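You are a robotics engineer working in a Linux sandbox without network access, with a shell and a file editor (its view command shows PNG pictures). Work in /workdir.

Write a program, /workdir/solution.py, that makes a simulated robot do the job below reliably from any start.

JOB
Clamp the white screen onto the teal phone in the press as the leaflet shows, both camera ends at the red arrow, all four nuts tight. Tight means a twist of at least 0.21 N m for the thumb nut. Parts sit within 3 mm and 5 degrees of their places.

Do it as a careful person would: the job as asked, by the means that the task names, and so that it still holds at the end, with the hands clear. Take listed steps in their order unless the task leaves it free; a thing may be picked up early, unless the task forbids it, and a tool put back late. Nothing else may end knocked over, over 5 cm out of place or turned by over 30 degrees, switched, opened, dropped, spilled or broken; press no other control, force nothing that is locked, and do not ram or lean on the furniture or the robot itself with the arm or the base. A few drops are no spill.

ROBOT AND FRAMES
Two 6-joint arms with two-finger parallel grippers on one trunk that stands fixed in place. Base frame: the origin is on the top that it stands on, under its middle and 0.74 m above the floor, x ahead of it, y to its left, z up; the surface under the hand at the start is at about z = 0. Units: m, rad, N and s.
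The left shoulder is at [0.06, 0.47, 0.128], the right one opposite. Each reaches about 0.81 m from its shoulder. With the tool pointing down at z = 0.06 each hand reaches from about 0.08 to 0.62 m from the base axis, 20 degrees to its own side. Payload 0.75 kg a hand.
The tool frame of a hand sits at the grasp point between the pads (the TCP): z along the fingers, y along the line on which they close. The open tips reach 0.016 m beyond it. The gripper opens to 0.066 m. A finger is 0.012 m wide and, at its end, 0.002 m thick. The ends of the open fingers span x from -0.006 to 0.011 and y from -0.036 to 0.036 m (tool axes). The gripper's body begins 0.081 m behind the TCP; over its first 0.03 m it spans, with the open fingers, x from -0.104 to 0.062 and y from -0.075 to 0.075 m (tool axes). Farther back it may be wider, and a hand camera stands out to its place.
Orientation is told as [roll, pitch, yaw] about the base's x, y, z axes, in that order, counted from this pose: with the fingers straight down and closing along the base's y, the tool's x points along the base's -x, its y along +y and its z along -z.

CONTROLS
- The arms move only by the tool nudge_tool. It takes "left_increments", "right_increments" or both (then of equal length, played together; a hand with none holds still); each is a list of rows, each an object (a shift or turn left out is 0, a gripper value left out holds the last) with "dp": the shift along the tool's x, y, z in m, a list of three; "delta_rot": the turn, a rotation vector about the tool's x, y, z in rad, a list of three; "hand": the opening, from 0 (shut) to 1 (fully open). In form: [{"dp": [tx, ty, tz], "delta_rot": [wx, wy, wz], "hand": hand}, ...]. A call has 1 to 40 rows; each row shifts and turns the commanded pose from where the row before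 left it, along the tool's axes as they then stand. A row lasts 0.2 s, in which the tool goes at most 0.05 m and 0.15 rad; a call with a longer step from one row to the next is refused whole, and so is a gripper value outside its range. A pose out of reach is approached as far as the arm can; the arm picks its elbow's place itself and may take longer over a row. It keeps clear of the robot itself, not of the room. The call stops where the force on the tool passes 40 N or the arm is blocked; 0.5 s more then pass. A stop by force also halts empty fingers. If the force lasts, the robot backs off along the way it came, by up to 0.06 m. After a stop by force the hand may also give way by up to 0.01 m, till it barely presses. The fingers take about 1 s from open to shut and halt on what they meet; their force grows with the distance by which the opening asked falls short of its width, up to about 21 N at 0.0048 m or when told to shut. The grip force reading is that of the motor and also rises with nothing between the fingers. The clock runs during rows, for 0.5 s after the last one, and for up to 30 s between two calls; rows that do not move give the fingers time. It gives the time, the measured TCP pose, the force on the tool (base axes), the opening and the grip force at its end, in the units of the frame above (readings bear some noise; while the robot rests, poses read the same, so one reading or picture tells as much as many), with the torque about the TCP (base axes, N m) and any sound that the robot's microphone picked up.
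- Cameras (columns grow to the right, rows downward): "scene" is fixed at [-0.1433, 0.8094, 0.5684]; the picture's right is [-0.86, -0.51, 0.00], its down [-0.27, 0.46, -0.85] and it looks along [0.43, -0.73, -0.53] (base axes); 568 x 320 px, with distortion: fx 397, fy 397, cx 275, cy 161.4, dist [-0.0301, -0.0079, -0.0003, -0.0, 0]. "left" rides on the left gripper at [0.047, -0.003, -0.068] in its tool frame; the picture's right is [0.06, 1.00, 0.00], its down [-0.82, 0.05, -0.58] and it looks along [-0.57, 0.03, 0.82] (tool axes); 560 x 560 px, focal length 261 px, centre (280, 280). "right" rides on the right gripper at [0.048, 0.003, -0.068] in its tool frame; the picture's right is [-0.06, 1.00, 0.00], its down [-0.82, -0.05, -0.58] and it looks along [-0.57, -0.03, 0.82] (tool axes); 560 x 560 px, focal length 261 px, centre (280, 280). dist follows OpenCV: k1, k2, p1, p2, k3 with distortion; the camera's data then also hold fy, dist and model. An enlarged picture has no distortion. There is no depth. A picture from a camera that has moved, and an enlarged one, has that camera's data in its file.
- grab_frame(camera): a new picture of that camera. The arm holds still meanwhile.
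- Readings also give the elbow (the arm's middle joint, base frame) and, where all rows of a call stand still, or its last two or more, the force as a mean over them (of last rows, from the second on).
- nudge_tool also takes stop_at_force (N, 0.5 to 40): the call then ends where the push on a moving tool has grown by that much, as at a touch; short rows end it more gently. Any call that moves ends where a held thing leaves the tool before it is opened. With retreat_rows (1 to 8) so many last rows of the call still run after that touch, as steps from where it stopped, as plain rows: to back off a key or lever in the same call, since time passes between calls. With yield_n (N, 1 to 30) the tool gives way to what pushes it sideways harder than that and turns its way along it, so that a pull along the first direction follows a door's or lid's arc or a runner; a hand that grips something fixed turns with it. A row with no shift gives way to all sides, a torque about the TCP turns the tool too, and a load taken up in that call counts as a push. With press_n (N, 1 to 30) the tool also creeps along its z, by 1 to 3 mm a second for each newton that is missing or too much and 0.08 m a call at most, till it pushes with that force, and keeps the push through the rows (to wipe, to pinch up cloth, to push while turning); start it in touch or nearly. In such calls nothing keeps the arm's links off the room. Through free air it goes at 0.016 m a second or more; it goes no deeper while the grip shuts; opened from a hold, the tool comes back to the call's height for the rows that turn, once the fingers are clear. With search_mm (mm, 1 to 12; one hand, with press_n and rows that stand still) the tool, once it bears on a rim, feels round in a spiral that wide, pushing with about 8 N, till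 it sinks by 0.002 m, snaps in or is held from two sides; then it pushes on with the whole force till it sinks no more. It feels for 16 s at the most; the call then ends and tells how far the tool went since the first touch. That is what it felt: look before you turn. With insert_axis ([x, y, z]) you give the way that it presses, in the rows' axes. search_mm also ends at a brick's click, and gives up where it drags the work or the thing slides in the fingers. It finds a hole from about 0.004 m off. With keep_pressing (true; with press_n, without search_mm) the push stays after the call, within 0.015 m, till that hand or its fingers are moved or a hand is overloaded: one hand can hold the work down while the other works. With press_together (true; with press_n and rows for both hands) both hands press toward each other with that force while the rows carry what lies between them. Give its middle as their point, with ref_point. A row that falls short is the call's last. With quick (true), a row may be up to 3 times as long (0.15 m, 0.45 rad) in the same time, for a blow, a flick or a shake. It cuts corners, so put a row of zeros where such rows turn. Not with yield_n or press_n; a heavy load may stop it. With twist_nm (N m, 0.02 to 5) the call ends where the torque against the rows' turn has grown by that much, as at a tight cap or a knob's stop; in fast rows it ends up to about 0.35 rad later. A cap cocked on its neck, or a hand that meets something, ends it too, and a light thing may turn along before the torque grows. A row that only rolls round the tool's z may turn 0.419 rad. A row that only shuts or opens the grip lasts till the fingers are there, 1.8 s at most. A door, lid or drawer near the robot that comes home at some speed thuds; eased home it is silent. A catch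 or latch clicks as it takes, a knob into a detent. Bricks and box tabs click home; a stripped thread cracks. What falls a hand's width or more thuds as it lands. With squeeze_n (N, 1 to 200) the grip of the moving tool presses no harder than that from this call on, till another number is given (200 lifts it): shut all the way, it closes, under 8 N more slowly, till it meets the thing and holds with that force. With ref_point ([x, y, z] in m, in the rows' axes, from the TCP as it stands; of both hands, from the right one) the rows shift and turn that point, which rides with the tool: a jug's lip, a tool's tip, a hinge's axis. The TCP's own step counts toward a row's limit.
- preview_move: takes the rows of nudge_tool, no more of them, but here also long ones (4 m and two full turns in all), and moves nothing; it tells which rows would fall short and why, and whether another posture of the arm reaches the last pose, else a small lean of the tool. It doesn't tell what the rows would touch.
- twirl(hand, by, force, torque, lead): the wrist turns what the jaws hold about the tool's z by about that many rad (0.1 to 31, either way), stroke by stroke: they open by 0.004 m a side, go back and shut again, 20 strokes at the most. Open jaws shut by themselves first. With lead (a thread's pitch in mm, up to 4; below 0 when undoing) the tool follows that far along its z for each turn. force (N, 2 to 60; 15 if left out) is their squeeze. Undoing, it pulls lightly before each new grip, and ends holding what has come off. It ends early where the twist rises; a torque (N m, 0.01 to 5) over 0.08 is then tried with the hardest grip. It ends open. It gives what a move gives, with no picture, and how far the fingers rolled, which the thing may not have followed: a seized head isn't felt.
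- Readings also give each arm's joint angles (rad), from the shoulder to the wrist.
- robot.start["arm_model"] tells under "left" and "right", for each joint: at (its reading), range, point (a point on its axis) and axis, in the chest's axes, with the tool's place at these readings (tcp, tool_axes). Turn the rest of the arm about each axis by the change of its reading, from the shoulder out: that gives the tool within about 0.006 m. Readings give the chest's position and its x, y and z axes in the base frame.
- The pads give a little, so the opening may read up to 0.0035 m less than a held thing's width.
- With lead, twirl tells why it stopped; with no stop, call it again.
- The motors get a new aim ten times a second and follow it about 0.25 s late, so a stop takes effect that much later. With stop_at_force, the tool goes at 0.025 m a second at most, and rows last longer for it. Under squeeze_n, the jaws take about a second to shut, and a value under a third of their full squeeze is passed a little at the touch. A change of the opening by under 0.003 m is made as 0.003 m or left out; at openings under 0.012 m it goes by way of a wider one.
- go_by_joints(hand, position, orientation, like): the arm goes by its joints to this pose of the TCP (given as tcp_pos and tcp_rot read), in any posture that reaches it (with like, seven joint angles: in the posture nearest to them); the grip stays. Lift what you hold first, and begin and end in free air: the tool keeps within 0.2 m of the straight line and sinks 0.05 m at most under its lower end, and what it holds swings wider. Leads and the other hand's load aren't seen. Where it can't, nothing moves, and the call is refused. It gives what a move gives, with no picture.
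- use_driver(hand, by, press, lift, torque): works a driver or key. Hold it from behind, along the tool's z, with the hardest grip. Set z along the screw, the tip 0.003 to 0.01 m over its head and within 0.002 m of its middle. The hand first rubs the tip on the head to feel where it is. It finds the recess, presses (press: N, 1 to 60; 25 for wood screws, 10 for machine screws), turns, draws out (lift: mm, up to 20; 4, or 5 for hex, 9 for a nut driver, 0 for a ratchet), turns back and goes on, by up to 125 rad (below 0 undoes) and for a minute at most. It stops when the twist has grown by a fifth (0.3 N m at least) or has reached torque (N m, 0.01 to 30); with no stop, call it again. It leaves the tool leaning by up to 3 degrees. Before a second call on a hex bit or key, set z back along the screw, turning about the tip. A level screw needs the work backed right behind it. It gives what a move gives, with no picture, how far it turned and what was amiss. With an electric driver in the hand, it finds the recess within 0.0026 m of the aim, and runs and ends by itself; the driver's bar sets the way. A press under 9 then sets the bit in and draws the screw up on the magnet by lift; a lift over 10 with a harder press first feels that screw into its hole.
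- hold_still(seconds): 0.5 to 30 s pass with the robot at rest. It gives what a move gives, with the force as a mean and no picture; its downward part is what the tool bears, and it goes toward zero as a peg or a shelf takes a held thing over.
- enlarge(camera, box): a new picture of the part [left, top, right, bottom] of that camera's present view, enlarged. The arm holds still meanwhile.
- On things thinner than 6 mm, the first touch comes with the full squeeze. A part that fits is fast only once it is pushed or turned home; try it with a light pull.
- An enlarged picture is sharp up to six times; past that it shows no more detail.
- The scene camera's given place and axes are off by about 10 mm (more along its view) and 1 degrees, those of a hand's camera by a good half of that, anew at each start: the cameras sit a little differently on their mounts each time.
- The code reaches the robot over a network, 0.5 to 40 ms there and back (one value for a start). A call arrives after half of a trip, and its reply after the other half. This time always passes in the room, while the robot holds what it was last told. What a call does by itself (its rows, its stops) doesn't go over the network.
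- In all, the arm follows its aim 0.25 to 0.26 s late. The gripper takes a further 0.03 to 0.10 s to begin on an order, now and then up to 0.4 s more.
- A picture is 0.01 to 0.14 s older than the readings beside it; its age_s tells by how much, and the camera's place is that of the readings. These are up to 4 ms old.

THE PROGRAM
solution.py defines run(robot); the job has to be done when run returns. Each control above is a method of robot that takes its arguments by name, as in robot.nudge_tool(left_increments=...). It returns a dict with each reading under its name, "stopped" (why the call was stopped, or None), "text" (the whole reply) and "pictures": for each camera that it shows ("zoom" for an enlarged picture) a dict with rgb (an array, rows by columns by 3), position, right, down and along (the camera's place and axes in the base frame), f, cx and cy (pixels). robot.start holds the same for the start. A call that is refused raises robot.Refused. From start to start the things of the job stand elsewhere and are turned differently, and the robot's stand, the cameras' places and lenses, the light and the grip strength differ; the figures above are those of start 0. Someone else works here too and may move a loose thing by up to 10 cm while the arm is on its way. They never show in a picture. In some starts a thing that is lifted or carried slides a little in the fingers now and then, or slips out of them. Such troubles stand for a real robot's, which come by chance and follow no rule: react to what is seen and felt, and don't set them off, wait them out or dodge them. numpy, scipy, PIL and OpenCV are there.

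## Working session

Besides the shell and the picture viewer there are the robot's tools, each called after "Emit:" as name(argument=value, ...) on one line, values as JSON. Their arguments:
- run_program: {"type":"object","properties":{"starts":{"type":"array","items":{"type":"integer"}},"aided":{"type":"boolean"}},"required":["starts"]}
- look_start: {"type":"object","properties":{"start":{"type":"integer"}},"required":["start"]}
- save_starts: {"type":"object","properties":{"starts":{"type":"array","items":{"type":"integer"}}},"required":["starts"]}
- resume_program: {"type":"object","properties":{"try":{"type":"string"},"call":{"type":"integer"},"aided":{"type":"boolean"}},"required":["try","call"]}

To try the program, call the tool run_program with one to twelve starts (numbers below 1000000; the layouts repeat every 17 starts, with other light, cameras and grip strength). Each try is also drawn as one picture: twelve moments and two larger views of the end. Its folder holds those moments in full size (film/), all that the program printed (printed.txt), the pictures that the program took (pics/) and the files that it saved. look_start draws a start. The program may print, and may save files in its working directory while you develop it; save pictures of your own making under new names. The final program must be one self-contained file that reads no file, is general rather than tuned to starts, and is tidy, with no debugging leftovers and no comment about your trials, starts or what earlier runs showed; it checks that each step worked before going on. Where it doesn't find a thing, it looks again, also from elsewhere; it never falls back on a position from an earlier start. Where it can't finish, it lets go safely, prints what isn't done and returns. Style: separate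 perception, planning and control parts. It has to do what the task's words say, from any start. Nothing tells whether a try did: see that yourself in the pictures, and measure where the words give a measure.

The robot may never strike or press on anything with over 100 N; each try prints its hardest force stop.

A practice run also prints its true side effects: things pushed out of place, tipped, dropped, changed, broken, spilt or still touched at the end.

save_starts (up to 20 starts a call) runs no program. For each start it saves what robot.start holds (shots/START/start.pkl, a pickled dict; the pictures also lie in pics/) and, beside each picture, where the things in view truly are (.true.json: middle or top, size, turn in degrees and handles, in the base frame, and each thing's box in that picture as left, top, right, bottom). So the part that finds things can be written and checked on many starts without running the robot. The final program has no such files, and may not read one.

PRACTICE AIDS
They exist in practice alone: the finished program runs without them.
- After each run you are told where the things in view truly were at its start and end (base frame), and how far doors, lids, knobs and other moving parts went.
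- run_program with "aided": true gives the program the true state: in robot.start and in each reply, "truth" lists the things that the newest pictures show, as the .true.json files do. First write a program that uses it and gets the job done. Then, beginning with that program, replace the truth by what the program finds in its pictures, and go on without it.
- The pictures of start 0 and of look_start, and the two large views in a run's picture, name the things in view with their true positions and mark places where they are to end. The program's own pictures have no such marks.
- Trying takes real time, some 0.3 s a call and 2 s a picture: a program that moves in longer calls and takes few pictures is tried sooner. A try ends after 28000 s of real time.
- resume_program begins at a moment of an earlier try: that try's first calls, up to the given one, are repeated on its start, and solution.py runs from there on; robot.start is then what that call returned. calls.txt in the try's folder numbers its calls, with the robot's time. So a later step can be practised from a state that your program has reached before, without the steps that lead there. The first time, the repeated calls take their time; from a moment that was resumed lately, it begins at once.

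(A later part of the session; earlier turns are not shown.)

```bash
cd /workdir; cat src/g_job.py | head -420
```

```text
# ======================================================================================
# The job
# ======================================================================================

OUTLOOKS = ((15, 360, 250, -5), (50, 380, 250, 0), (78, 330, 250, -10), (70, 160, 220, -20),
            (10, 160, 220, -20))
TIGHT = 0.28
PARKED = (-5, 250, 220, 0)
PRESS_VIEWS = ((230, 0.0, 0.0), (210, 1.3, 0.0), (210, 2.4, 0.1), (250, 0.0, 0.4),
               (210, -1.3, 0.0), (210, -2.4, 0.1), (190, 0.5, 0.2))


class Job:
    def __init__(self, robot):
        start = robot.start
        self.lenses = {side: start["pictures"][side] for side in SHOULDERS}
        self.calibration = Calibration(
            {side: Linkage(shoulder) for side, shoulder in SHOULDERS.items()},
            {side: inv(tool_reading(start, side)) @ camera_reading(lens)
             for side, lens in self.lenses.items()})
        self.world = World(self.calibration)
        self.planner = Planner(self.world)
        self.arms = {side: Arm(robot, side, self.calibration) for side in SHOULDERS}
        self.parked = set()
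        self.arm = self.arms["left"]
        self.home, self.tight = None, set()
        self.idle_twists = {side: [0.07] for side in SHOULDERS}

    # ---- Getting about and looking ----------------------------------------------------

    def use(self, side):
        """Makes this arm the working one, and takes the other out of its way."""
        for other in self.arms:
            if other != side:
                self.park(other)
        self.arm = self.arms[side]
        self.parked.discard(side)
        return self.arm

    def park(self, side):
        if side not in self.parked:
            self.arm = self.arms[side]
            self.travel(self.planner.outlook(side, *PARKED))
            self.parked.add(side)

    def travel(self, q, gap=None):
        arm = self.arm
        path = self.planner.route(arm.side, arm.q, q, max(arm.gap, gap or 0))
        if path is None:
            raise Trouble(f"the {arm.side} arm has no clear way")
        arm.follow(path, gap=gap)

    def look(self, points=None):
        """A view, enlarged about these points of the base frame if any are given."""
        arm, box = self.arm, None
        if points is not None:
            lens = self.lenses[arm.side]
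            seen = transform(inv(arm.tool() @ self.calibration.mount(arm.side)), points)
            pixels = seen[:, :2] / seen[:, 2:].clip(10) * lens["f"] + (lens["cx"], lens["cy"])
            full = lens["rgb"].shape[0]
            size = int(max(np.ptp(pixels, axis=0).max() + 40, full / 4))
            if size < 0.85 * full:
                corner = (pixels.min(0) + pixels.max(0) - size) / 2
                left, top = corner.clip(0, full - size).astype(int).tolist()
                box = [left, top, left + size, top + size]
        return self.world.prepare(arm.picture(box))

    def views_of(self, target, viewpoints=PRESS_VIEWS):
        """Takes the working arm round a point, and yields a view from each side."""
        for viewpoint in viewpoints:
            q = self.planner.viewpoint(self.arm.side, target, *viewpoint)
            if q is not None:
                self.travel(q, WIDE_OPEN)
                yield self.look()

    def views_of_press(self):
        return self.views_of(transform(self.calibration.press(), BASE.middle))

    def survey(self):
        """Calibrates both arms against the press, and maps the table."""
        world, views = self.world, []
        for side in self.arms:
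            arm, own = self.use(side), []
            for outlook in OUTLOOKS:
                self.travel(self.planner.outlook(side, *outlook))
                own.append(arm.picture())
            world.table_colours[side] = table_colour_of(
                own, [self.calibration.camera(view) for view in own])
            for view in own[:3]:
                world.learn_mount(view)
            views += [world.prepare(view) for view in own]
        if not world.find_press(views):
            raise Trouble("the press is not to be seen")
        for view in [view for view in views if world.sight_press(view) is None]:
            world.sight_press(view)
        world.find_arrow(views)
        world.find_leaflet(views)
        for side in reversed(self.arms):
            self.use(side)
            for view in self.views_of_press():
                world.sight_press(view)
                views.append(view)
        if not world.find_arrow(views):
            raise Trouble("the press's red arrow is not to be seen")
        world.find_leaflet(views)
        for kind in (PLATE, *FLATS, *SMALL):
            world.scan(views, kind)

    def search(self, kind, near):
        """Looks all over the table for a thing of this kind, beginning near a point."""
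        spots = np.r_[[near], grid((60, 220, 380, 540), range(-560, 561, 160))]
        for spot in spots[np.argsort(norm(spots - near, axis=1))]:
            self.use("left" if spot[1] > 0 else "right")
            for view in self.views_of(np.r_[spot, 0], PRESS_VIEWS[:1]):
                for other in {kind, *SMALL}:
                    self.world.scan([view], other)
            if self.world.loose(kind):
                return
        raise Trouble(f"no {kind.name} is to be seen")

    # ---- Taking and putting -----------------------------------------------------------

    def take(self, plan):
        """Picks the plan's part up; False if it turned out to lie elsewhere."""
        arm, world, part = self.arm, self.world, plan.part
        kind, grip, planned = part.kind, GRIPS[part.kind], part.place
        rise = rise_over(part.place)
        self.travel(arm.joints(raised(part.place @ plan.grasp, rise)), WIDE_OPEN)
        view = self.look()
        for other in {kind, *SMALL}:
            world.scan([view], other)
        change = to_twist(inv(planned) @ part.place)
        if part not in world.parts or norm(change[:2]) > 12 or abs(change[5]) > 0.3:
            return False
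        if self.planner.clearance(part.place @ plan.grasp, grip.width + grip.spare, [part]) < 0:
            return False
        ready = min(kind.height - grip.tips + 10, rise)
        arm.glide(raised(part.place @ plan.grasp, ready))
        before = part.place
        if not world.sight_loose(self.look(transform(part.place, kind.outline)), part):
            world.parts.remove(part)
            arm.lift(rise - ready + 10)
            return False
        if abs(yaw_of(inv(before) @ part.place)) > 0.3:
            arm.lift(rise - ready + 10)
            return False
        target = part.place @ plan.grasp
        arm.set_gap(grip.width + grip.spare)
        if norm((arm.tool() - target)[:2, 3]) > 2.0:
            arm.glide(raised(target, ready - 5))
        arm.glide(target, 6.0)
        note("take", kind.name, "at", part.place[:3, 3], "err", error(arm.tool(), target))
        hold = inv(arm.tool()) @ part.place
        arm.set_gap(0, squeeze_n=grip.squeeze)
        if not self.grips(kind):
            raise Trouble(f"the fingers did not close on the {kind.name}")
        hold[1, 3] = inv(plan.grasp)[1, 3]
        part.hold = hold
        arm.lift(rise)
        self.check_hold()
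        return True

    def grips(self, kind):
        return -5 < self.arm.gap - GRIPS[kind].width < 2.5

    def check_hold(self):
        """Measures how the carried part sits in the fingers."""
        part = self.world.carried()
        before = part.hold
        around = transform(self.arm.tool() @ part.hold, part.kind.outline)
        if not self.grips(part.kind) or not any(self.world.sight_held(self.look(points))
                                                for points in (around, None)):
            raise Trouble(f"the {part.kind.name} is not as it should be in the fingers")
        note("hold", error(part.hold, before), "gap", self.arm.gap, "SLID" if norm((part.hold - before)[:3, 3]) > 2 else "")

    def release(self):
        part = self.world.carried()
        self.arm.relax()
        self.arm.set_gap(GRIPS[part.kind].width + 7)
        part.hold = None

    def put_down(self, goal):
        """Sets the carried part down on the table."""
        arm, part = self.arm, self.world.carried()
        rise = rise_over(goal)
        self.travel(arm.joints(raised(goal @ inv(part.hold), rise)))
        self.check_hold()
        target = goal @ inv(part.hold)
        arm.glide(raised(target, 12))
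        arm.glide(raised(target, -1), 4.0, touching=True)
        part.place = levelled(arm.tool() @ part.hold, 0)
        self.release()
        arm.lift(rise)

    # ---- Fitting ----------------------------------------------------------------------

    def press_from_here(self):
        press = self.world.sight_press(self.look())
        note("press", press is not None and error(press, self.calibration.press()))
        return self.calibration.press() if press is None else press

    def line_up(self, seat):
        """Brings the carried part close over its seat; returns the tool's pose with it seated."""
        arm, part = self.arm, self.world.carried()
        kind, grip = part.kind, GRIPS[part.kind]
        press, entry = self.calibration.press(), max(grip.entry, -grip.tips)
        self.travel(arm.joints(raised(press @ seat @ inv(part.hold), rise_over(seat))))
        self.check_hold()
        if kind is not PLATE:
            press = self.press_from_here()
        hover = raised(press @ seat @ inv(part.hold), entry + 11)
        if kind is NUT:
            arm.glide(hover @ pose((-15, 0, 0)))
            seen = self.world.sight_stud(self.look(transform(press @ seat, kind.outline)), seat)
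            note("stud", seen is not None and error(seen, press))
            press = press if seen is None else seen
        elif kind is not PLATE:
            arm.glide(hover)
            press = self.press_from_here()
        self.check_hold()
        target = press @ seat @ inv(part.hold)
        room = self.planner.clearance(raised(target, max(0, 1 - grip.tips)), arm.gap)
        note("ready", error(arm.tool(), target), "room", room)
        if room < -1.5:
            raise Trouble(f"as the {kind.name} is held, the fingers do not fit into the press")
        arm.approach(raised(target, entry + 4), 1.0)
        note("above", error(arm.tool(), target))
        return target

    def lay_in(self, seat):
        """Lowers a flat part between the blocks until the fingertips meet what lies under it."""
        arm, part = self.arm, self.world.carried()
        target = self.line_up(seat)
        tips = transform(target, finger_corners(arm.gap, 1))[:, 2].min()
        arm.glide(raised(target, max(transform(self.calibration.press(), seat[:3, 3])[2] - tips, 0) + 0.5),
                  4.0, touching=True)
        note("down", error(arm.tool(), target))

    def slide_in(self, seat):
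        """Lowers a block into its pocket, or a sleeve or the plate onto the studs."""
        arm, kind = self.arm, self.world.carried().kind
        entry = GRIPS[kind].entry

        def height():
            return (arm.tool() - target)[2, 3]
        for _ in range(3):
            target = self.line_up(seat)
            arm.glide(raised(target, entry - 9), 3.0, touching=True)
            note("try", error(arm.tool(), target))
            if height() < entry - 2.5 or arm.feel_in(3, 6):
                note("in", error(arm.tool(), target))
                if height() > 1.5:
                    arm.glide(raised(target, -1), 4.0, touching=True)
                note("down", error(arm.tool(), target))
                return
            arm.lift(entry + 14 - height())
        raise Trouble(f"the {kind.name} does not go into its seat")

    def fit(self, seat):
        """Puts the carried part into its seat, and sees to it that it lies there."""
        part = self.world.carried()
        (self.lay_in if part.kind in FLATS else self.slide_in)(seat)
        self.release()
        part.seat = seat
        self.calibration.loosen_press(0.5, 0.004)
        self.arm.lift(rise_over(seat))
        self.settle(part)

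    def inspect(self, part):
        """A fitted part's pose in the frame of its seat, or None if it is not about there."""
        world, kind = self.world, part.kind
        here = [] if kind is PLATE else [self.look()]
        for view in itertools.islice(itertools.chain(here, self.views_of_press()), 4):
            press = self.calibration.press() if kind is PLATE else world.sight_press(view)
            if press is None:
                self.calibration.loosen_press(3, 0.03)
                continue
            seat = press @ part.seat
            sighting = world.sight(view, kind, [seat], spread(1, 1, 0.015, kind.spin(1)), [part])
            if sighting is None or sighting.support < 0.85:
                heights = np.linspace(0, GRIPS[kind].entry, 3)
                sighting = best_of([sighting, world.sight(
                    view, kind, [raised(seat, height) for height in heights],
                    spread(2.5, 2.5, min(0.15, 5 / kind.radius), kind.spin(3)), [part])])
            note("RESULT", kind.name, show(sighting), sighting and error(sighting.place, seat))
            if sighting:
                return inv(seat) @ sighting.place
        return None

    def settle(self, part):
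        """Pushes a fitted part home where it stands proud; one that is out of its seat is loose."""
        kind, grip = part.kind, GRIPS[part.kind]
        spots = np.c_[grip.pushes, np.full(len(grip.pushes), kind.top)]
        for pushes in range(4):
            offset = self.inspect(part)
            if offset is None:
                self.world.parts.remove(part)
                raise Trouble(f"the {kind.name} is not to be seen in its seat")
            place = self.world.place_of(part) @ offset
            proud = (transform(offset, spots) - spots)[:, 2]
            astray = norm(offset[:2, 3]) > 2.8 or kind.period and abs(yaw_of(offset)) > 0.08
            if not astray and proud.max() < (7 if kind is SLEEVE else 2.2):
                return
            if astray or pushes == 3 or kind is SLEEVE or kind is PLATE and proud.min() > grip.entry - 4:
                break
            self.push(transform(place, spots[proud.argmax()]), proud.max(), part)
        part.place, part.seat = settled(place), None
        raise Trouble(f"the {kind.name} is not in its seat")

    def push(self, point, depth, part):
        """Pushes a point of a part down with the shut fingertips."""
        choice = self.planner.push(point, [part])
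        if choice is None:
            return
        arm, tool = self.use(choice[0]), choice[1]
        note("PUSH", point, depth)
        self.travel(arm.joints(raised(tool, 45)), 0)
        arm.glide(raised(tool, 5))
        arm.glide(raised(tool, -depth - (14 if part.kind is PLATE else 6)), 3.0, touching=True)
        note("pushed", error(arm.tool(), tool))
        arm.glide(raised(tool, 45))

    # ---- The nuts ---------------------------------------------------------------------

    def start_nut(self, seat):
        """Sets the carried nut on its stud and turns it until the thread holds it."""
        arm, nut, press = self.arm, self.world.carried(), self.calibration.press()
        turning = self.planner.turning(arm.side, raised(press @ seat, GRIPS[NUT].entry))
        if turning is None:
            raise Trouble("the hand has no room to turn the nut")
        tool, low, high = turning
        seat = level_pose(*seat[:3, 3], yaw_of(inv(press) @ tool @ level_pose(0, 0, 0, low) @ nut.hold))
        for _ in range(3):
            target = self.line_up(seat)
            if norm(nut.hold[:2, 3]) > 2.8 or tilt_of(nut.hold) < np.pi - 0.06:
                raise Trouble("the nut sits askew in the fingers")
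            arm.glide(raised(target, GRIPS[NUT].entry - 5), 3.0, touching=True)
            note("down", error(arm.tool(), target))
            nut.seat = raised(seat, GRIPS[NUT].entry)
            arm.roll(high - arm.q[5])
            arm.glide(raised(arm.tool(), 5), 3.0, touching=True)
            self.check_hold()
            height = (arm.tool() @ nut.hold - press @ seat)[2, 3]
            note("started", height, truth("nut", arm.tool()[:3, 3]))
            if height < GRIPS[NUT].entry + 0.8:
                return self.release()
            nut.seat = None
            arm.lift(12)
        raise Trouble("the nut does not take the thread")

    def grip_nut(self, nut, squeeze, stroke=None):
        """Takes a nut on its stud by two flats, with room for a stroke; returns that room."""
        arm, world = self.arm, self.world
        arm.set_gap(NUT_OPEN)
        turning = self.planner.turning(arm.side, world.place_of(nut))
        if turning is None:
            raise Trouble("the hand has no room to turn the nut")
        _, low, high = turning
        start = low if stroke is None else np.clip(arm.q[5], low, high - stroke)
        arm.roll(start - arm.q[5])
        for _ in range(3):
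            place = world.sight_nut(self.look(transform(world.place_of(nut), NUT.outline)), nut)
            if place is None:
                place = world.sight_nut(self.look(), nut)
            if place is None:
                world.parts.remove(nut)
                raise Trouble("the nut is not to be seen on its stud")
            target = min((place @ grasp for grasp in grasps(NUT, 0)),
                         key=lambda tool: abs(arm.joints(tool)[5] - start - 0.1))
            miss = (arm.tool() - target)[:3, 3]
            note("nut", "z %.2f" % place[2, 3], miss, truth("nut", place[:3, 3]))
            if norm(miss[:2]) < 1.5 and -1.5 < miss[2] < 1.8:
                break
            arm.glide(target, 4.0)
        arm.roll(arm.joints(target)[5] - arm.q[5])
        arm.set_gap(0, squeeze_n=squeeze)
        if not self.grips(NUT):
            raise Trouble("the fingers did not close on the nut")
        return high - arm.q[5]

    def run_down(self, nut):
        """Turns a nut down with a light grip, which slips before it can strain the thread."""
        arm, heights = self.arm, []
        for _ in range(30):
            room = self.grip_nut(nut, 11)
            heights.append(nut.seat[2, 3])
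            try:
                arm.roll(room, twist_nm=0.12)
            except Stopped:
                return
            self.idle_twists[arm.side].append(arm.twist())
            if len(heights) > 2 and heights[-3] - heights[-1] < 0.15 * room:
                return
        raise Trouble("the nut does not run down")

    def tighten(self, nut):
        """Turns a nut on in small steps with the hardest grip; True once it holds `TIGHT`."""
        arm = self.arm
        self.grip_nut(nut, 200, 1.2)
        idle = np.clip(np.median(self.idle_twists[arm.side]), 0.04, 0.15)
        end, gap, twist = arm.q[5] + 1.0, arm.gap, 0.0
        while arm.q[5] < end and twist < TIGHT and abs(arm.gap - gap) < 1.4:
            arm.roll(np.clip((TIGHT + 0.02 - twist) / 3, 0.02, 0.1))
            twist = arm.twist(3 if twist > 0.15 else 1) - idle
            note("twist %.2f idle %.2f q6 %.3f gap %.1f" % (twist, idle, arm.q[5], arm.gap), truth("nut", arm.tool()[:3, 3]))
        arm.relax()
        return twist >= TIGHT

    def fasten(self, nut):
        """Runs a started nut down and tightens it."""
        for _ in range(4):
            if nut.seat[2, 3] < seats_of(NUT)[0][2, 3] + 2 and self.tighten(nut):
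                self.arm.set_gap(NUT_OPEN)
                self.arm.lift(25)
                return
            self.run_down(nut)
        raise Trouble("the nut does not get tight")
```

```bash
cd /workdir; sed -n 420,600p src/g_job.py; cat src/f_control.py
```

```text
    def go_to_nut(self, nut):
        """Brings an open hand down round a nut on its stud."""
        place = self.world.place_of(nut)
        side = self.planner.turner(place)
        if side is None:
            raise Trouble("no arm has room to turn the nut")
        arm = self.use(side)
        tool, low, high = self.planner.turning(side, place)
        tool = tool @ level_pose(0, 0, 0, np.clip(0, low, high - 1.2))
        self.travel(arm.joints(raised(tool, 25)), NUT_OPEN + 6)
        arm.glide(raised(tool, 1), 6.0)

    def pull_press(self):
        """Slides the press by its handle a little toward the arms, for a stud out of their reach."""
        world, plate = self.world, self.world.fitted(PLATE)[0]
        shift = self.planner.pull(self.home)
        note("PULL", shift)
        for nut in world.loose(NUT):
            local = transform(inv(shifted(self.calibration.press(), shift)), nut.place[None, :3, 3])
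            if BASE.shape.distance(local)[0] < NUT.radius + 12:
                self.move_aside(nut, shift)
        plate.place = world.place_of(plate)
        plan = self.planner.transfer([plate], [shifted(plate.place, shift)])
        if plan is None:
            raise Trouble("no arm can slide the press")
        arm, grasp = self.use(plan.side), plate.place @ plan.grasp
        self.travel(arm.joints(raised(grasp, 35)), GRIPS[PLATE].width + GRIPS[PLATE].spare)
        arm.glide(grasp, 6.0)
        arm.set_gap(0, squeeze_n=200)
        start = arm.tool()
        goal = aim = shifted(start, shift)
        for _ in range(4):
            arm.glide(aim, 3.0, touching=True)
            short = (goal - arm.tool())[:3, 3] * (1, 1, 0)
            note("pulled", short, truth("base"), arm.reply[arm.side + "_wrist_force"])
            if norm(short) < 2:
                break
            aim = shifted(aim, short * min(1, 5 / norm(short)))
        arm.relax()
        arm.set_gap(GRIPS[PLATE].width + GRIPS[PLATE].spare)
        self.calibration.loosen_press(4, 0.05, shifted(self.calibration.press(), shift - short))
        arm.lift(35)
        self.find_press_again()

    def move_aside(self, part, way):
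        """Sets a loose part down on the table some way farther on."""
        spots = self.planner.free_spots(part, part.place[:2, 3] + 100 * way[:2] / norm(way))[:3]
        plan = self.planner.transfer([part], [level_pose(*spot) for spot in spots])
        if plan is None:
            raise Trouble(f"a {part.kind.name} cannot be moved out of the way")
        self.use(plan.side)
        if not self.take(plan):
            raise Trouble(f"the {part.kind.name} lies elsewhere")
        self.put_down(plan.goal)

    def find_press_again(self):
        for view in self.views_of_press():
            if self.world.sight_press(view) is not None:
                return
            self.calibration.loosen_press(5, 0.04)
        raise Trouble("the press is no longer to be seen")

    # ---- The order of work ------------------------------------------------------------

    def recover(self):
        """After a trouble, gets the working hand empty and clear."""
        arm, part = self.arm, self.world.carried()
        if part and part.seat is not None:
            part.hold = part = None
        if part and arm.gap > 3:
            arm.lift(max(TRAVEL_HEIGHT + 25 - (arm.tool() @ part.hold)[2, 3], 5))
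            goal = self.planner.resting_place(arm.side, part, arm.tool())
            if goal is not None:
                return self.put_down(goal)
        if part:
            self.world.parts.remove(part)
        arm.set_gap(arm.gap + 8)
        arm.lift(max(130 - arm.tool()[2, 3], 10))

    def fit_one(self, kind, seats):
        """Brings one thing of a kind to one of these seats, or a step nearer to that."""
        if not self.world.loose(kind):
            self.search(kind, self.arm.tool()[:2, 3])
        plan = self.planner.fitting(self.world.loose(kind), seats)
        if plan is None:
            raise Trouble(f"no arm can bring a {kind.name} to its seat")
        note("PLAN", kind.name, plan.side, "cost %.2f" % plan.cost, "tilt %.0f" % np.degrees(np.pi - tilt_of(plan.grasp)), "seat" if plan.seat is not None else "table", plan.goal[:2, 3])
        self.planner.failures.append((plan.side, plan.part.place @ plan.grasp))
        self.use(plan.side)
        if kind is PLATE and plan.seat is not None and not overlaps(kind, plan.part.place, plan.goal):
            self.travel(self.arm.joints(raised(plan.goal @ plan.grasp, 45)), WIDE_OPEN)
            self.calibration.loosen_press(2, 0.01)
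            self.press_from_here()
        if self.take(plan):
            if plan.seat is None:
                self.put_down(plan.goal)
            elif kind is NUT:
                self.start_nut(plan.seat)
                self.fasten(plan.part)
                self.tight.add(plan.part)
            else:
                self.fit(plan.seat)
            checkpoint(self)
        self.planner.failures.pop()

    def advance_nuts(self):
        """Does the next thing that the nuts need."""
        world, press = self.world, self.calibration.press()
        slack = [nut for nut in world.fitted(NUT) if nut not in self.tight]
        seats = [seat for seat in world.free_seats(NUT) if self.planner.turner(press @ seat)]
        if slack:
            self.go_to_nut(slack[0])
            self.fasten(slack[0])
            self.tight.add(slack[0])
        elif seats:
            self.fit_one(NUT, seats)
        else:
            self.pull_press()

    def persist(self, step, done, tries):
        """Repeats a step until its work is done, recovering from what goes wrong on the way."""
        problem = None
        for _ in range(tries):
            if done():
                return
            try:
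                step()
            except Trouble as trouble:
                note("TROUBLE", trouble)
                problem = trouble
                self.recover()
        if not done():
            raise problem or Trouble("the work does not get on")

    def work(self):
        world = self.world
        if not world.has_press:
            self.survey()
            self.home = self.calibration.press()
            checkpoint(self)
        for kind in (BLOCK, *FLATS, SLEEVE, PLATE):
            self.persist(lambda: self.fit_one(kind, world.free_seats(kind)),
                         lambda: not world.free_seats(kind), 8 + 4 * len(seats_of(kind)))
        for _ in range(2):
            self.tight = set()
            self.persist(self.advance_nuts, lambda: len(self.tight) == 4, 26)
        for side in self.arms:
            self.park(side)
        note("DONE")


def run(robot):
    Job(robot).work()


# ======================================================================================
# Control
# ======================================================================================

def tool_reading(reply, side):
    turn = Rotation.from_euler("xyz", reply[side + "_tcp_rot"]).as_matrix()
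    return pose(1000 * np.array(reply[side + "_tcp_pos"]), turn @ FINGERS_DOWN)


def camera_reading(picture):
    left, _, right = np.linalg.svd(np.c_[picture["right"], picture["down"], picture["along"]])
    return pose(1000 * np.array(picture["position"]), left @ right)


class Stopped(Trouble):
    """A move ended early."""


class Arm:
    """Moves one arm to true poses in spite of the friction in its soft joints.

    A joint comes to rest short of its aim by its `FRICTION` band, so each is aimed that much
    beyond its goal. The robot takes only steps from its last aim, which it does not report;
    `aim` is the estimate of that, with the variance `doubt` for each joint.
    """

    FRICTION = np.array([0.003, 0.016, 0.0085, 0.003, 0.0045, 0.004])
    SCATTER = (0.0012 + 0.2 * FRICTION) ** 2

    def __init__(self, robot, side, calibration):
        self.robot, self.side, self.calibration = robot, side, calibration
        self.linkage = calibration.linkages[side]
        self.reply = self.q = self.gap = self.aim = self.doubt = None
        self.read(robot.start)
        self.take_aim_as_reached()

    def read(self, reply):
        self.reply = reply
        self.q = self.linkage.inverse(tool_reading(reply, self.side))
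        self.gap = 1000 * reply[self.side + "_finger_gap"]

    def take_aim_as_reached(self):
        self.aim, self.doubt = self.linkage.forward(self.q), np.full(6, 0.01 ** 2)

    def tool(self):
        return self.calibration.tool(self.side, self.q)

    def lead(self):
        return self.linkage.inverse(self.aim) - self.q

    def joints(self, tool):
        q = self.calibration.joints(self.side, tool)
        if q is None:
            raise Trouble(f"a pose is out of the {self.side} arm's reach")
        return q

    def send(self, rows, **options):
        for first in range(0, len(rows), 40):
            self.read(self.robot.nudge_tool(**{self.side + "_increments": rows[first:first + 40]},
                                            **options))
            if self.reply["stopped"] or "out of reach" in self.reply["text"]:
                self.take_aim_as_reached()
                raise Stopped(self.reply["stopped"] or "the arm fell short")

    def rows_to(self, q):
        """The rows that take the aim straight to these joint angles."""
        aim = self.linkage.forward(q)
        shift, turn = aim[:3, 3] - self.aim[:3, 3], to_twist(inv(self.aim) @ aim)[3:]
        count = int(np.ceil(max(norm(shift) / 48, norm(turn) / 0.145, 1)))
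        axes = [self.aim[:3, :3] @ cv2.Rodrigues(turn * k / count)[0] for k in range(count)]
        self.aim = aim
        return [{"dp": (shift @ axis / count / 1000).tolist(), "delta_rot": (turn / count).tolist()}
                for axis in axes]

    def follow(self, path, gap=None, touching=False, **options):
        """Passes through these joint angles and comes to rest at the last."""
        ways = path[-1] - np.array([*path[::-1], self.q])
        heading = np.array([way[np.argmax(abs(way) > 2 * band) or -1]
                            for way, band in zip(ways.T, self.FRICTION)])
        moving, start = abs(heading) > 0.001, self.q
        lead = np.where(moving, self.FRICTION * np.sign(heading), self.lead())
        rows = [row for q in path for row in self.rows_to(q + lead)] + [{}]
        if gap is not None:
            rows[0]["hand"] = gap / WIDE_OPEN
        self.send(rows, **options)
        if not touching:
            slid = moving & (abs(self.q - start) > 0.004)
            self.doubt += (0.00015 * norm(ways[-1] * (10, 20, 20, 10, 10, 10)) + 0.001) ** 2
            gain = np.where(slid, self.doubt / (self.doubt + self.SCATTER), 0)
            likely = (self.lead() - gain * (self.lead() - lead)).clip(-1.8 * self.FRICTION,
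                                                                      1.8 * self.FRICTION)
            self.aim, self.doubt = self.linkage.forward(self.q + likely), self.doubt * (1 - gain)

    def glide(self, tool, step=12.0, **options):
        """Goes straight to a pose, by about `step` for each row."""
        start = self.tool()
        shift, turn = (tool - start)[:3, 3], to_twist(inv(start) @ tool)[3:]
        count = int(np.ceil(max(norm(shift) / step, norm(turn) / 0.1, 1)))
        self.follow([self.joints(shifted(start @ from_twist(np.r_[0, 0, 0, share * turn]), share * shift))
                     for share in np.linspace(0, 1, count + 1)[1:]], **options)

    def approach(self, tool, tolerance):
        """Comes down to a pose from above, anew while it ends farther off to a side than that."""
        for attempt in range(4):
            if attempt or norm((self.tool() - tool)[:2, 3]) > 4:
                self.glide(raised(tool, 8))
            self.glide(tool, 4.0)
            if norm((self.tool() - tool)[:2, 3]) < tolerance * (1 + attempt / 5):
                return

    def roll(self, angle, **options):
        """Turns the last joint alone."""
        angle = np.clip(self.q[5] + angle, -2.95, 2.95) - self.q[5]
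        count = int(abs(angle) / 0.4) + 1
        self.aim = self.aim @ level_pose(0, 0, 0, angle)
        self.send([{"delta_rot": [0, 0, angle / count]}] * count + [{}], **options)

    def twist(self, readings=1):
        """The mean torque with which the last joint turns the hand on, in N m."""
        torques = []
        for k in range(readings):
            if k:
                self.send([{}])
            torques.append(self.reply[self.side + "_ft_torque"])
        return -tool_reading(self.reply, self.side)[:3, 2] @ np.mean(torques, axis=0)

    def lift(self, height, step=12.0, **options):
        """Goes straight up by that much, or as far as the arm reaches."""
        for share in (1, 0.8, 0.6, 0.4):
            tool = raised(self.tool(), share * height)
            q = self.calibration.joints(self.side, tool)
            if q is not None and q[2] > Linkage.ELBOW_BEND + 0.2:
                return self.glide(tool, step, **options)
        raise Trouble(f"the {self.side} arm cannot lift its hand")

    def feel_in(self, width, force):
        """Feels in a spiral for the opening under what the hand holds; True if it sank in."""
        down = (self.tool()[:3, :3].T @ (0, 0, -1)).tolist()
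        try:
            self.send([{}] * 3, press_n=force, search_mm=width, insert_axis=down)
        except Stopped as stop:
            return "sank" in str(stop)
        self.take_aim_as_reached()
        return False

    def relax(self):
        """Takes the strain out of the joints, so that the hand stops leaning on what it holds."""
        self.send(self.rows_to(self.q) + [{}])

    def set_gap(self, gap, **options):
        self.send([{"hand": float(np.clip(gap / WIDE_OPEN, 0, 1))}, {}], **options)

    def picture(self, box=None):
        """A view from the hand's camera at rest, enlarged to a box of pixels if one is given."""
        self.send([{}])
        if box is None:
            picture = self.robot.grab_frame(camera=self.side)["pictures"][self.side]
        else:
            picture = self.robot.enlarge(camera=self.side, box=box)["pictures"]["zoom"]
        return View(picture, self.side, self.q, self.gap)
```

```bash
cd /workdir; cat src/e_planning.py
```

```text
# ======================================================================================
# Planning
# ======================================================================================

WIDE_OPEN, NUT_OPEN = 66.0, 40.0
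PULL_LIMIT = 44
TRAVEL_HEIGHT = 72.0
TILTS = np.radians([0, 6, -6, 12, -12, 18, -18, 24, -24, 30, -30])


@dataclass
class Grip:
    """How a kind is held.

    `spots` are the places between the pads with the way the hand faces, `tips` the height of
    the fingertips over the thing's bottom, `spare` how much wider than the thing the fingers
    open, and `entry` how far over its seat it first meets what guides it in. `pushes` are the
    places on its top where a fingertip can push it home.
    """
    width: float
    spots: list
    tips: float
    spare: float
    squeeze: float
    entry: float
    pushes: np.ndarray


def flat_grip(kind):
    walls = BASE_TOP - POCKET_DEPTH + BLOCK_HEIGHT
    pushes = [(60, 0), (-60, 0), (0, 27), (0, -27)] if kind is BEZEL else grid((-42, 42), (-18, 18))
    return Grip(58, [(0, 0, 0), (0, 0, np.pi)], -5.0, 8, 12, walls - seats_of(kind)[0][2, 3],
                np.array(pushes))


GRIPS = {
    BLOCK: Grip(24, [(8, 0, 0), (8, 0, np.pi), (0, 8, np.pi / 2), (0, 8, -np.pi / 2)],
                11.0, 14, 200, POCKET_DEPTH, np.array([(9, 9), (9, -8), (-8, 9)])),
    SLEEVE: Grip(17.9, [(0, 0, k * TURN / 12) for k in range(12)], 10.0, 16, 200,
                 STUD_TOP - BASE_TOP, np.zeros((1, 2))),
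    NUT: Grip(27, [(0, 0, (k + 0.5) * TURN / 12) for k in range(12)], 3.5, 14, 200,
              STUD_TOP - PLATE_SEAT - PLATE_THICKNESS, np.zeros((1, 2))),
    PLATE: Grip(20.5, [(0, 0, 0), (0, 0, np.pi)], 16.0, 20, 200, STUD_TOP - PLATE_SEAT,
                grid((-62, 62), (-42, 42))),
    **{kind: flat_grip(kind) for kind in FLATS},
}


def grasps(kind, tilt):
    """The tool's poses in a thing's frame that hold it with this tilt."""
    grip = GRIPS[kind]
    contact = (0 if kind is NUT else PAD_CENTRE, 0, FINGER_TIP - min(kind.height - grip.tips, 14) / 2)
    for x, y, facing in grip.spots:
        axes = tool_axes(facing, tilt)
        lowest = transform(pose(rotation=axes), finger_corners(0, 1))[:, 2].min()
        yield pose((*((x, y) - (axes @ contact)[:2]), grip.tips - lowest), axes)


def rise_over(place):
    """How far over a pose a thing travels."""
    return max(TRAVEL_HEIGHT - place[2, 3], 25)


def turns_of(kind, place):
    """All poses in which a thing looks as it does at `place`."""
    count = round(TURN / kind.period) if kind.period else 12
    return [place @ level_pose(0, 0, 0, k * TURN / count) for k in range(count)]


def box_points(x0, x1, half_y, z0, z1):
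    return np.array(list(itertools.product(np.linspace(x0, x1, 4), np.linspace(-half_y, half_y, 5),
                                           np.linspace(z0, z1, 3))))


def finger_points():
    """Points all over the hull of one shut finger."""
    sections = finger_corners(0, 1).reshape(3, 4, 3)[:, [0, 1, 3, 2]]
    points = []
    for back in (0, 3, 6, 10, 14, 19, 24, 30, 38, 48, 60, 75):
        share = np.interp(back, (0, 38, 75), (0, 1, 2))
        k = min(int(share), 1)
        ring = sections[k] + (share - k) * (sections[k + 1] - sections[k])
        for start, end in zip(ring, np.roll(ring, 1, 0)):
            points += list(np.linspace(start, end, int(norm(end - start) / 6) + 2)[:-1])
    return np.array(points)


FINGER_POINTS = finger_points()
BODY_POINTS = np.vstack([box_points(-35, 35, 75, -130, -81), box_points(-104, -30, 30, -111, -81),
                         box_points(-130, -30, 30, -165, -105), box_points(30, 62, 24, -111, -58),
                         box_points(-40, 40, 40, -230, -130)])
BODY_MARGIN = 8.0


@dataclass
class Transfer:
    """One arm takes a part with `grasp`, the tool's pose in the part, to the pose `goal`.

    With `seat` given, that is the goal in the press's frame; otherwise it lies on the table.
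    """
    cost: float
    side: str
    part: Part
    grasp: np.ndarray
    goal: np.ndarray
    seat: np.ndarray = None


class Planner:
    """Chooses arms, grasps and ways that are within reach and clear of everything known."""

    def __init__(self, world):
        self.world, self.calibration = world, world.calibration
        self.failures = []

    def clearance(self, tool, gap, without=(), carried=None):
        """The least distance of the hand, and of what it carries, from the things around."""
        finger = FINGER_POINTS + (0, gap / 2, 0)
        points = [finger, finger * (1, -1, 1), BODY_POINTS]
        margins = [np.zeros(2 * len(finger)), np.full(len(BODY_POINTS), BODY_MARGIN)]
        if carried:
            points.append(transform(carried.hold, carried.kind.outline))
            margins.append(np.zeros(len(carried.kind.outline)))
        points, margins = transform(tool, np.vstack(points)), np.concatenate(margins)
        least = 30.0
        for kind, place in self.world.things(without):
            local = transform(inv(place), points)
            near = (norm(local[:, :2], axis=1) < kind.radius + 30) & (local[:, 2] < kind.height + 30)
            if near.any():
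                least = min(least, (kind.shape.distance(local[near]) - margins[near]).min())
        return least

    def strain(self, side, tool):
        """How awkward a pose is for an arm; infinite when it cannot be had."""
        q = self.calibration.joints(side, tool)
        if q is None or (q < Linkage.LOW + 0.1).any() or (q > Linkage.HIGH - 0.1).any():
            return np.inf
        bend = q[2] - Linkage.ELBOW_BEND
        if bend < 0.25 or q[4] < 0.3:
            return np.inf
        return 4 * max(0, 0.8 - bend) ** 2 + 0.04 * q[5] ** 2 + max(0, abs(q[5]) - 2.5)

    def descent_cost(self, side, tool, rise, gap, without):
        """The cost of coming straight down to a pose from `rise` above it."""
        cost = max(self.strain(side, raised(tool, height)) for height in (0, rise))
        if cost == np.inf:
            return cost
        room = self.clearance(tool, gap, without)
        if room < 1.0 or self.clearance(raised(tool, rise), WIDE_OPEN, without) < 1.0:
            return np.inf
        from_stand = STAND.shape.distance(transform(tool, BODY_POINTS)).min()
        repeats = sum(side == other and norm(to_twist(inv(tool) @ failed) * (1, 1, 1, 100, 100, 100)) < 15
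                      for other, failed in self.failures)
        return cost + 0.25 * max(0, 4.5 - room) ** 2 + max(0, 35 - from_stand) / 10 + 1.5 * repeats

    def push(self, point, without):
        """The arm and tool pose that best set the shut fingertips on a point, or None."""
        options = []
        for side, tilt, k in itertools.product(SHOULDERS, TILTS[:7], range(8)):
            axes = tool_axes(k * TURN / 8, tilt)
            tool = pose(point - axes @ (PAD_CENTRE, 0, FINGER_TIP), axes)
            options.append((self.descent_cost(side, tool, 45, 0, without) + 10 * tilt ** 2, side, tool))
        cost, side, tool = min(options, key=lambda option: option[0])
        return (side, tool) if cost < np.inf else None

    def transfer(self, parts, goals, tilts=TILTS):
        """The best way to bring any of these parts to any of these poses, or None."""
        kind = parts[0].kind
        grip, best, known = GRIPS[kind], None, {}

        def cost_at(side, place, grasp, gap, without):
            tool = place @ grasp
            key = side, (tool.round(2) + 0.0).tobytes()
            if key not in known:
                known[key] = self.descent_cost(side, tool, rise_over(place), gap, without)
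            return known[key]

        for tilt in tilts:
            leaning = 6 * tilt ** 2
            if best and best.cost < leaning:
                break
            for side, grasp in itertools.product(SHOULDERS, grasps(kind, tilt)):
                take, part = min(((cost_at(side, p.place, grasp, grip.width + grip.spare, [p]), p)
                                  for p in parts), key=lambda entry: entry[0])
                if take == np.inf:
                    continue
                for goal in (turn for goal in goals for turn in turns_of(kind, goal)):
                    cost = leaning + take + cost_at(side, raised(goal, max(0, 1 - grip.tips)), grasp,
                                                    grip.width + 6, [part])
                    if cost < (best.cost if best else np.inf):
                        best = Transfer(cost, side, part, grasp, goal)
        return best

    def fitting(self, parts, seats):
        """The next transfer toward a seat: straight there, or to a handier place on the table."""
        press = self.calibration.press()
        goals = [press @ seat for seat in seats]
        tilts = TILTS[:1] if parts[0].kind is NUT else TILTS
        direct = self.transfer(parts, goals, tilts)
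        if direct is None or direct.cost > 2.2:
            by_table = self.hand_over(parts, goals, tilts)
            if by_table and (direct is None or by_table.cost + 1.5 < direct.cost):
                return by_table
        if direct:
            direct.seat = inv(press) @ direct.goal
        return direct

    def turning(self, side, place):
        """The tool's pose on a nut with the last joint at zero, and the range in which that joint
        can turn there; None if this arm cannot work the nut."""
        tool = levelled(place) @ next(grasps(NUT, 0))
        q = self.calibration.joints(side, tool)
        if q is None:
            return None
        tool = tool @ level_pose(0, 0, 0, -q[5])
        if self.strain(side, raised(tool, rise_over(place))) == np.inf:
            return None
        angles = np.linspace(-2.62, 2.62, 21)
        free = [self.clearance(tool @ level_pose(0, 0, 0, angle), NUT_OPEN, [BASE, *self.world.parts]) > 2
                for angle in angles]
        runs = [list(run) for clear, run in itertools.groupby(range(21), free.__getitem__) if clear]
        longest = max(runs, key=len, default=[])
        return (tool, angles[longest[0]], angles[longest[-1]]) if len(longest) > 6 else None

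    def turner(self, place):
        """The arm that works a nut at this pose best, or None."""
        able = [side for side in SHOULDERS if self.turning(side, place)]
        return min(able, key=lambda side: norm(place[:2, 3] - SHOULDERS[side][:2]), default=None)

    def pull(self, home):
        """The least shift of the press after which the arms reach all its studs; it stays within
        `PULL_LIMIT` of `home`."""
        press = self.calibration.press()
        studs = transform(press, [seat[:3, 3] for seat in seats_of(NUT)])[:, :2]
        shifts = np.vstack([circle(radius, 48) for radius in range(4, PULL_LIMIT + 1, 2)])
        shifts += (home - press)[:2, 3]
        reach = np.min([norm(studs + shifts[:, None] - shoulder[:2], axis=2)
                        for shoulder in SHOULDERS.values()], axis=0).max(1)
        return np.r_[shifts[np.argmin(reach.clip(555) + 0.1 * norm(shifts, axis=1))], 0]

    def free_spots(self, part, near):
        """Places on the table with room all round for a part and the fingers, nearest first."""
        spots = grid(range(120, 500, 20), range(-420, 421, 20))
        spots = spots[np.argsort(norm(spots - near, axis=1))]
        room = np.full(len(spots), np.inf)
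        for kind, place in self.world.things([part]):
            local = transform(inv(place), np.c_[spots, np.full(len(spots), kind.rest + 1)])
            room = np.minimum(room, kind.shape.distance(local) - (25 if kind in FLATS else 0))
        return spots[room > part.kind.radius + 22]

    def resting_place(self, side, part, tool):
        """A free place on the table where an arm can set down the part that it holds, or None."""
        yaw = yaw_of(tool @ part.hold)
        for spot in self.free_spots(part, 0.7 * tool[:2, 3] + 0.3 * np.array(SHOULDERS[side][:2]))[:60:3]:
            goal = level_pose(*spot, 0, yaw)
            if self.descent_cost(side, goal @ inv(part.hold), TRAVEL_HEIGHT, WIDE_OPEN, ()) < 1:
                return goal
        return None

    def hand_over(self, parts, goals, tilts):
        """A transfer to a spot on the table from which an arm reaches a goal well."""
        part, best = min(parts, key=lambda p: abs(p.place[1, 3])), None
        yaws = np.arange(4) * TURN / 8 if part.kind not in (NUT, SLEEVE) else (0,)
        for near in ((200, 0), (200, -70), (200, 70), (300, -260), (300, 260)):
            for spot, yaw in itertools.product(self.free_spots(part, near)[:1], yaws):
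                first = self.transfer([part], [level_pose(*spot, 0, yaw)])
                if first is None or best and first.cost > best.cost:
                    continue
                before, part.place = part.place, first.goal
                second = self.transfer([part], goals, tilts)
                part.place = before
                if second and (best is None or first.cost + second.cost < best.cost):
                    first.cost += second.cost
                    best = first
            if best and best.cost < 0.6:
                break
        return best

    def route(self, side, start, end, gap):
        """Joint angles along a clear way from one posture to another, or None."""
        linkage = self.calibration.linkages[side]

        def leg(a, b):
            heights = [linkage.forward(q)[2, 3] for q in (a, b)]
            travel = max(abs(b - a).max() / 0.09, abs(b - a)[0] / 0.06, 1)
            path = []
            for share in np.linspace(0, 1, int(np.ceil(travel)) + 1)[1:]:
                q = a + share * (b - a)
                tool = linkage.forward(q)
                sag = np.interp(share, (0, 1), heights) - tool[2, 3]
                level = linkage.inverse(raised(tool, sag)) if sag > 0 else None
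                path.append(q if level is None else level)
            return path

        def lifted(q, height):
            tool = linkage.forward(q)
            inward = np.r_[linkage.shoulder[:2] - tool[:2, 3], 0] / 600
            for pull in range(0, 200, 20):
                higher = linkage.inverse(shifted(raised(tool, height), pull * inward))
                if higher is not None and higher[2] > 0.55:
                    return higher
            return q

        def room(q):
            return self.clearance(self.calibration.tool(side, q), gap, (), self.world.carried())

        needed = min(8.0, room(start) - 1, room(end) - 1)
        turn = np.clip((start[0] + end[0]) / 2, -1, 1)
        inner = linkage.inverse(pose(linkage.shoulder + rot_z(turn) @ (260, 0, 90), tool_axes(turn)))
        for stops in ([], *([lifted(start, h), lifted(end, h)] for h in (35, 90)),
                      [lifted(start, 50), inner, lifted(end, 50)]):
            stops = [start, *stops, end]
            path = [q for a, b in zip(stops, stops[1:]) for q in leg(a, b)]
            if all(room(q) >= needed for q in path):
                return path
        return None

    def viewpoint(self, side, target, distance, swing=0.0, tilt=0.0):
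        """Joint angles at which the camera sees a point below its fingertips, or None.

        The hand faces away from its shoulder, but for `swing`.
        """
        away = np.subtract(target, SHOULDERS[side])
        eye = self.calibration.mount(side)[:3, 3]
        for more, ahead in itertools.product((0, 0.2, 0.4), (0.22, 0.4)):
            axes = tool_axes(np.arctan2(away[1], away[0]) + swing, tilt + more)
            tool = pose(target - axes @ (eye + distance * np.array([-np.sin(ahead), 0, np.cos(ahead)])),
                        axes)
            if self.strain(side, tool) < np.inf and self.clearance(tool, WIDE_OPEN) > 15:
                return self.calibration.joints(side, tool)
        return None

    def outlook(self, side, bearing, radius, height, tilt):
        """Joint angles with the tool at a bearing toward the other arm, in degrees like `tilt`."""
        turn = np.radians(bearing if side == "right" else -bearing)
        spot = (*SHOULDERS[side][:2], height) + rot_z(turn) @ (radius, 0, 0)
        return self.calibration.linkages[side].inverse(pose(spot, tool_axes(turn, np.radians(tilt))))
```

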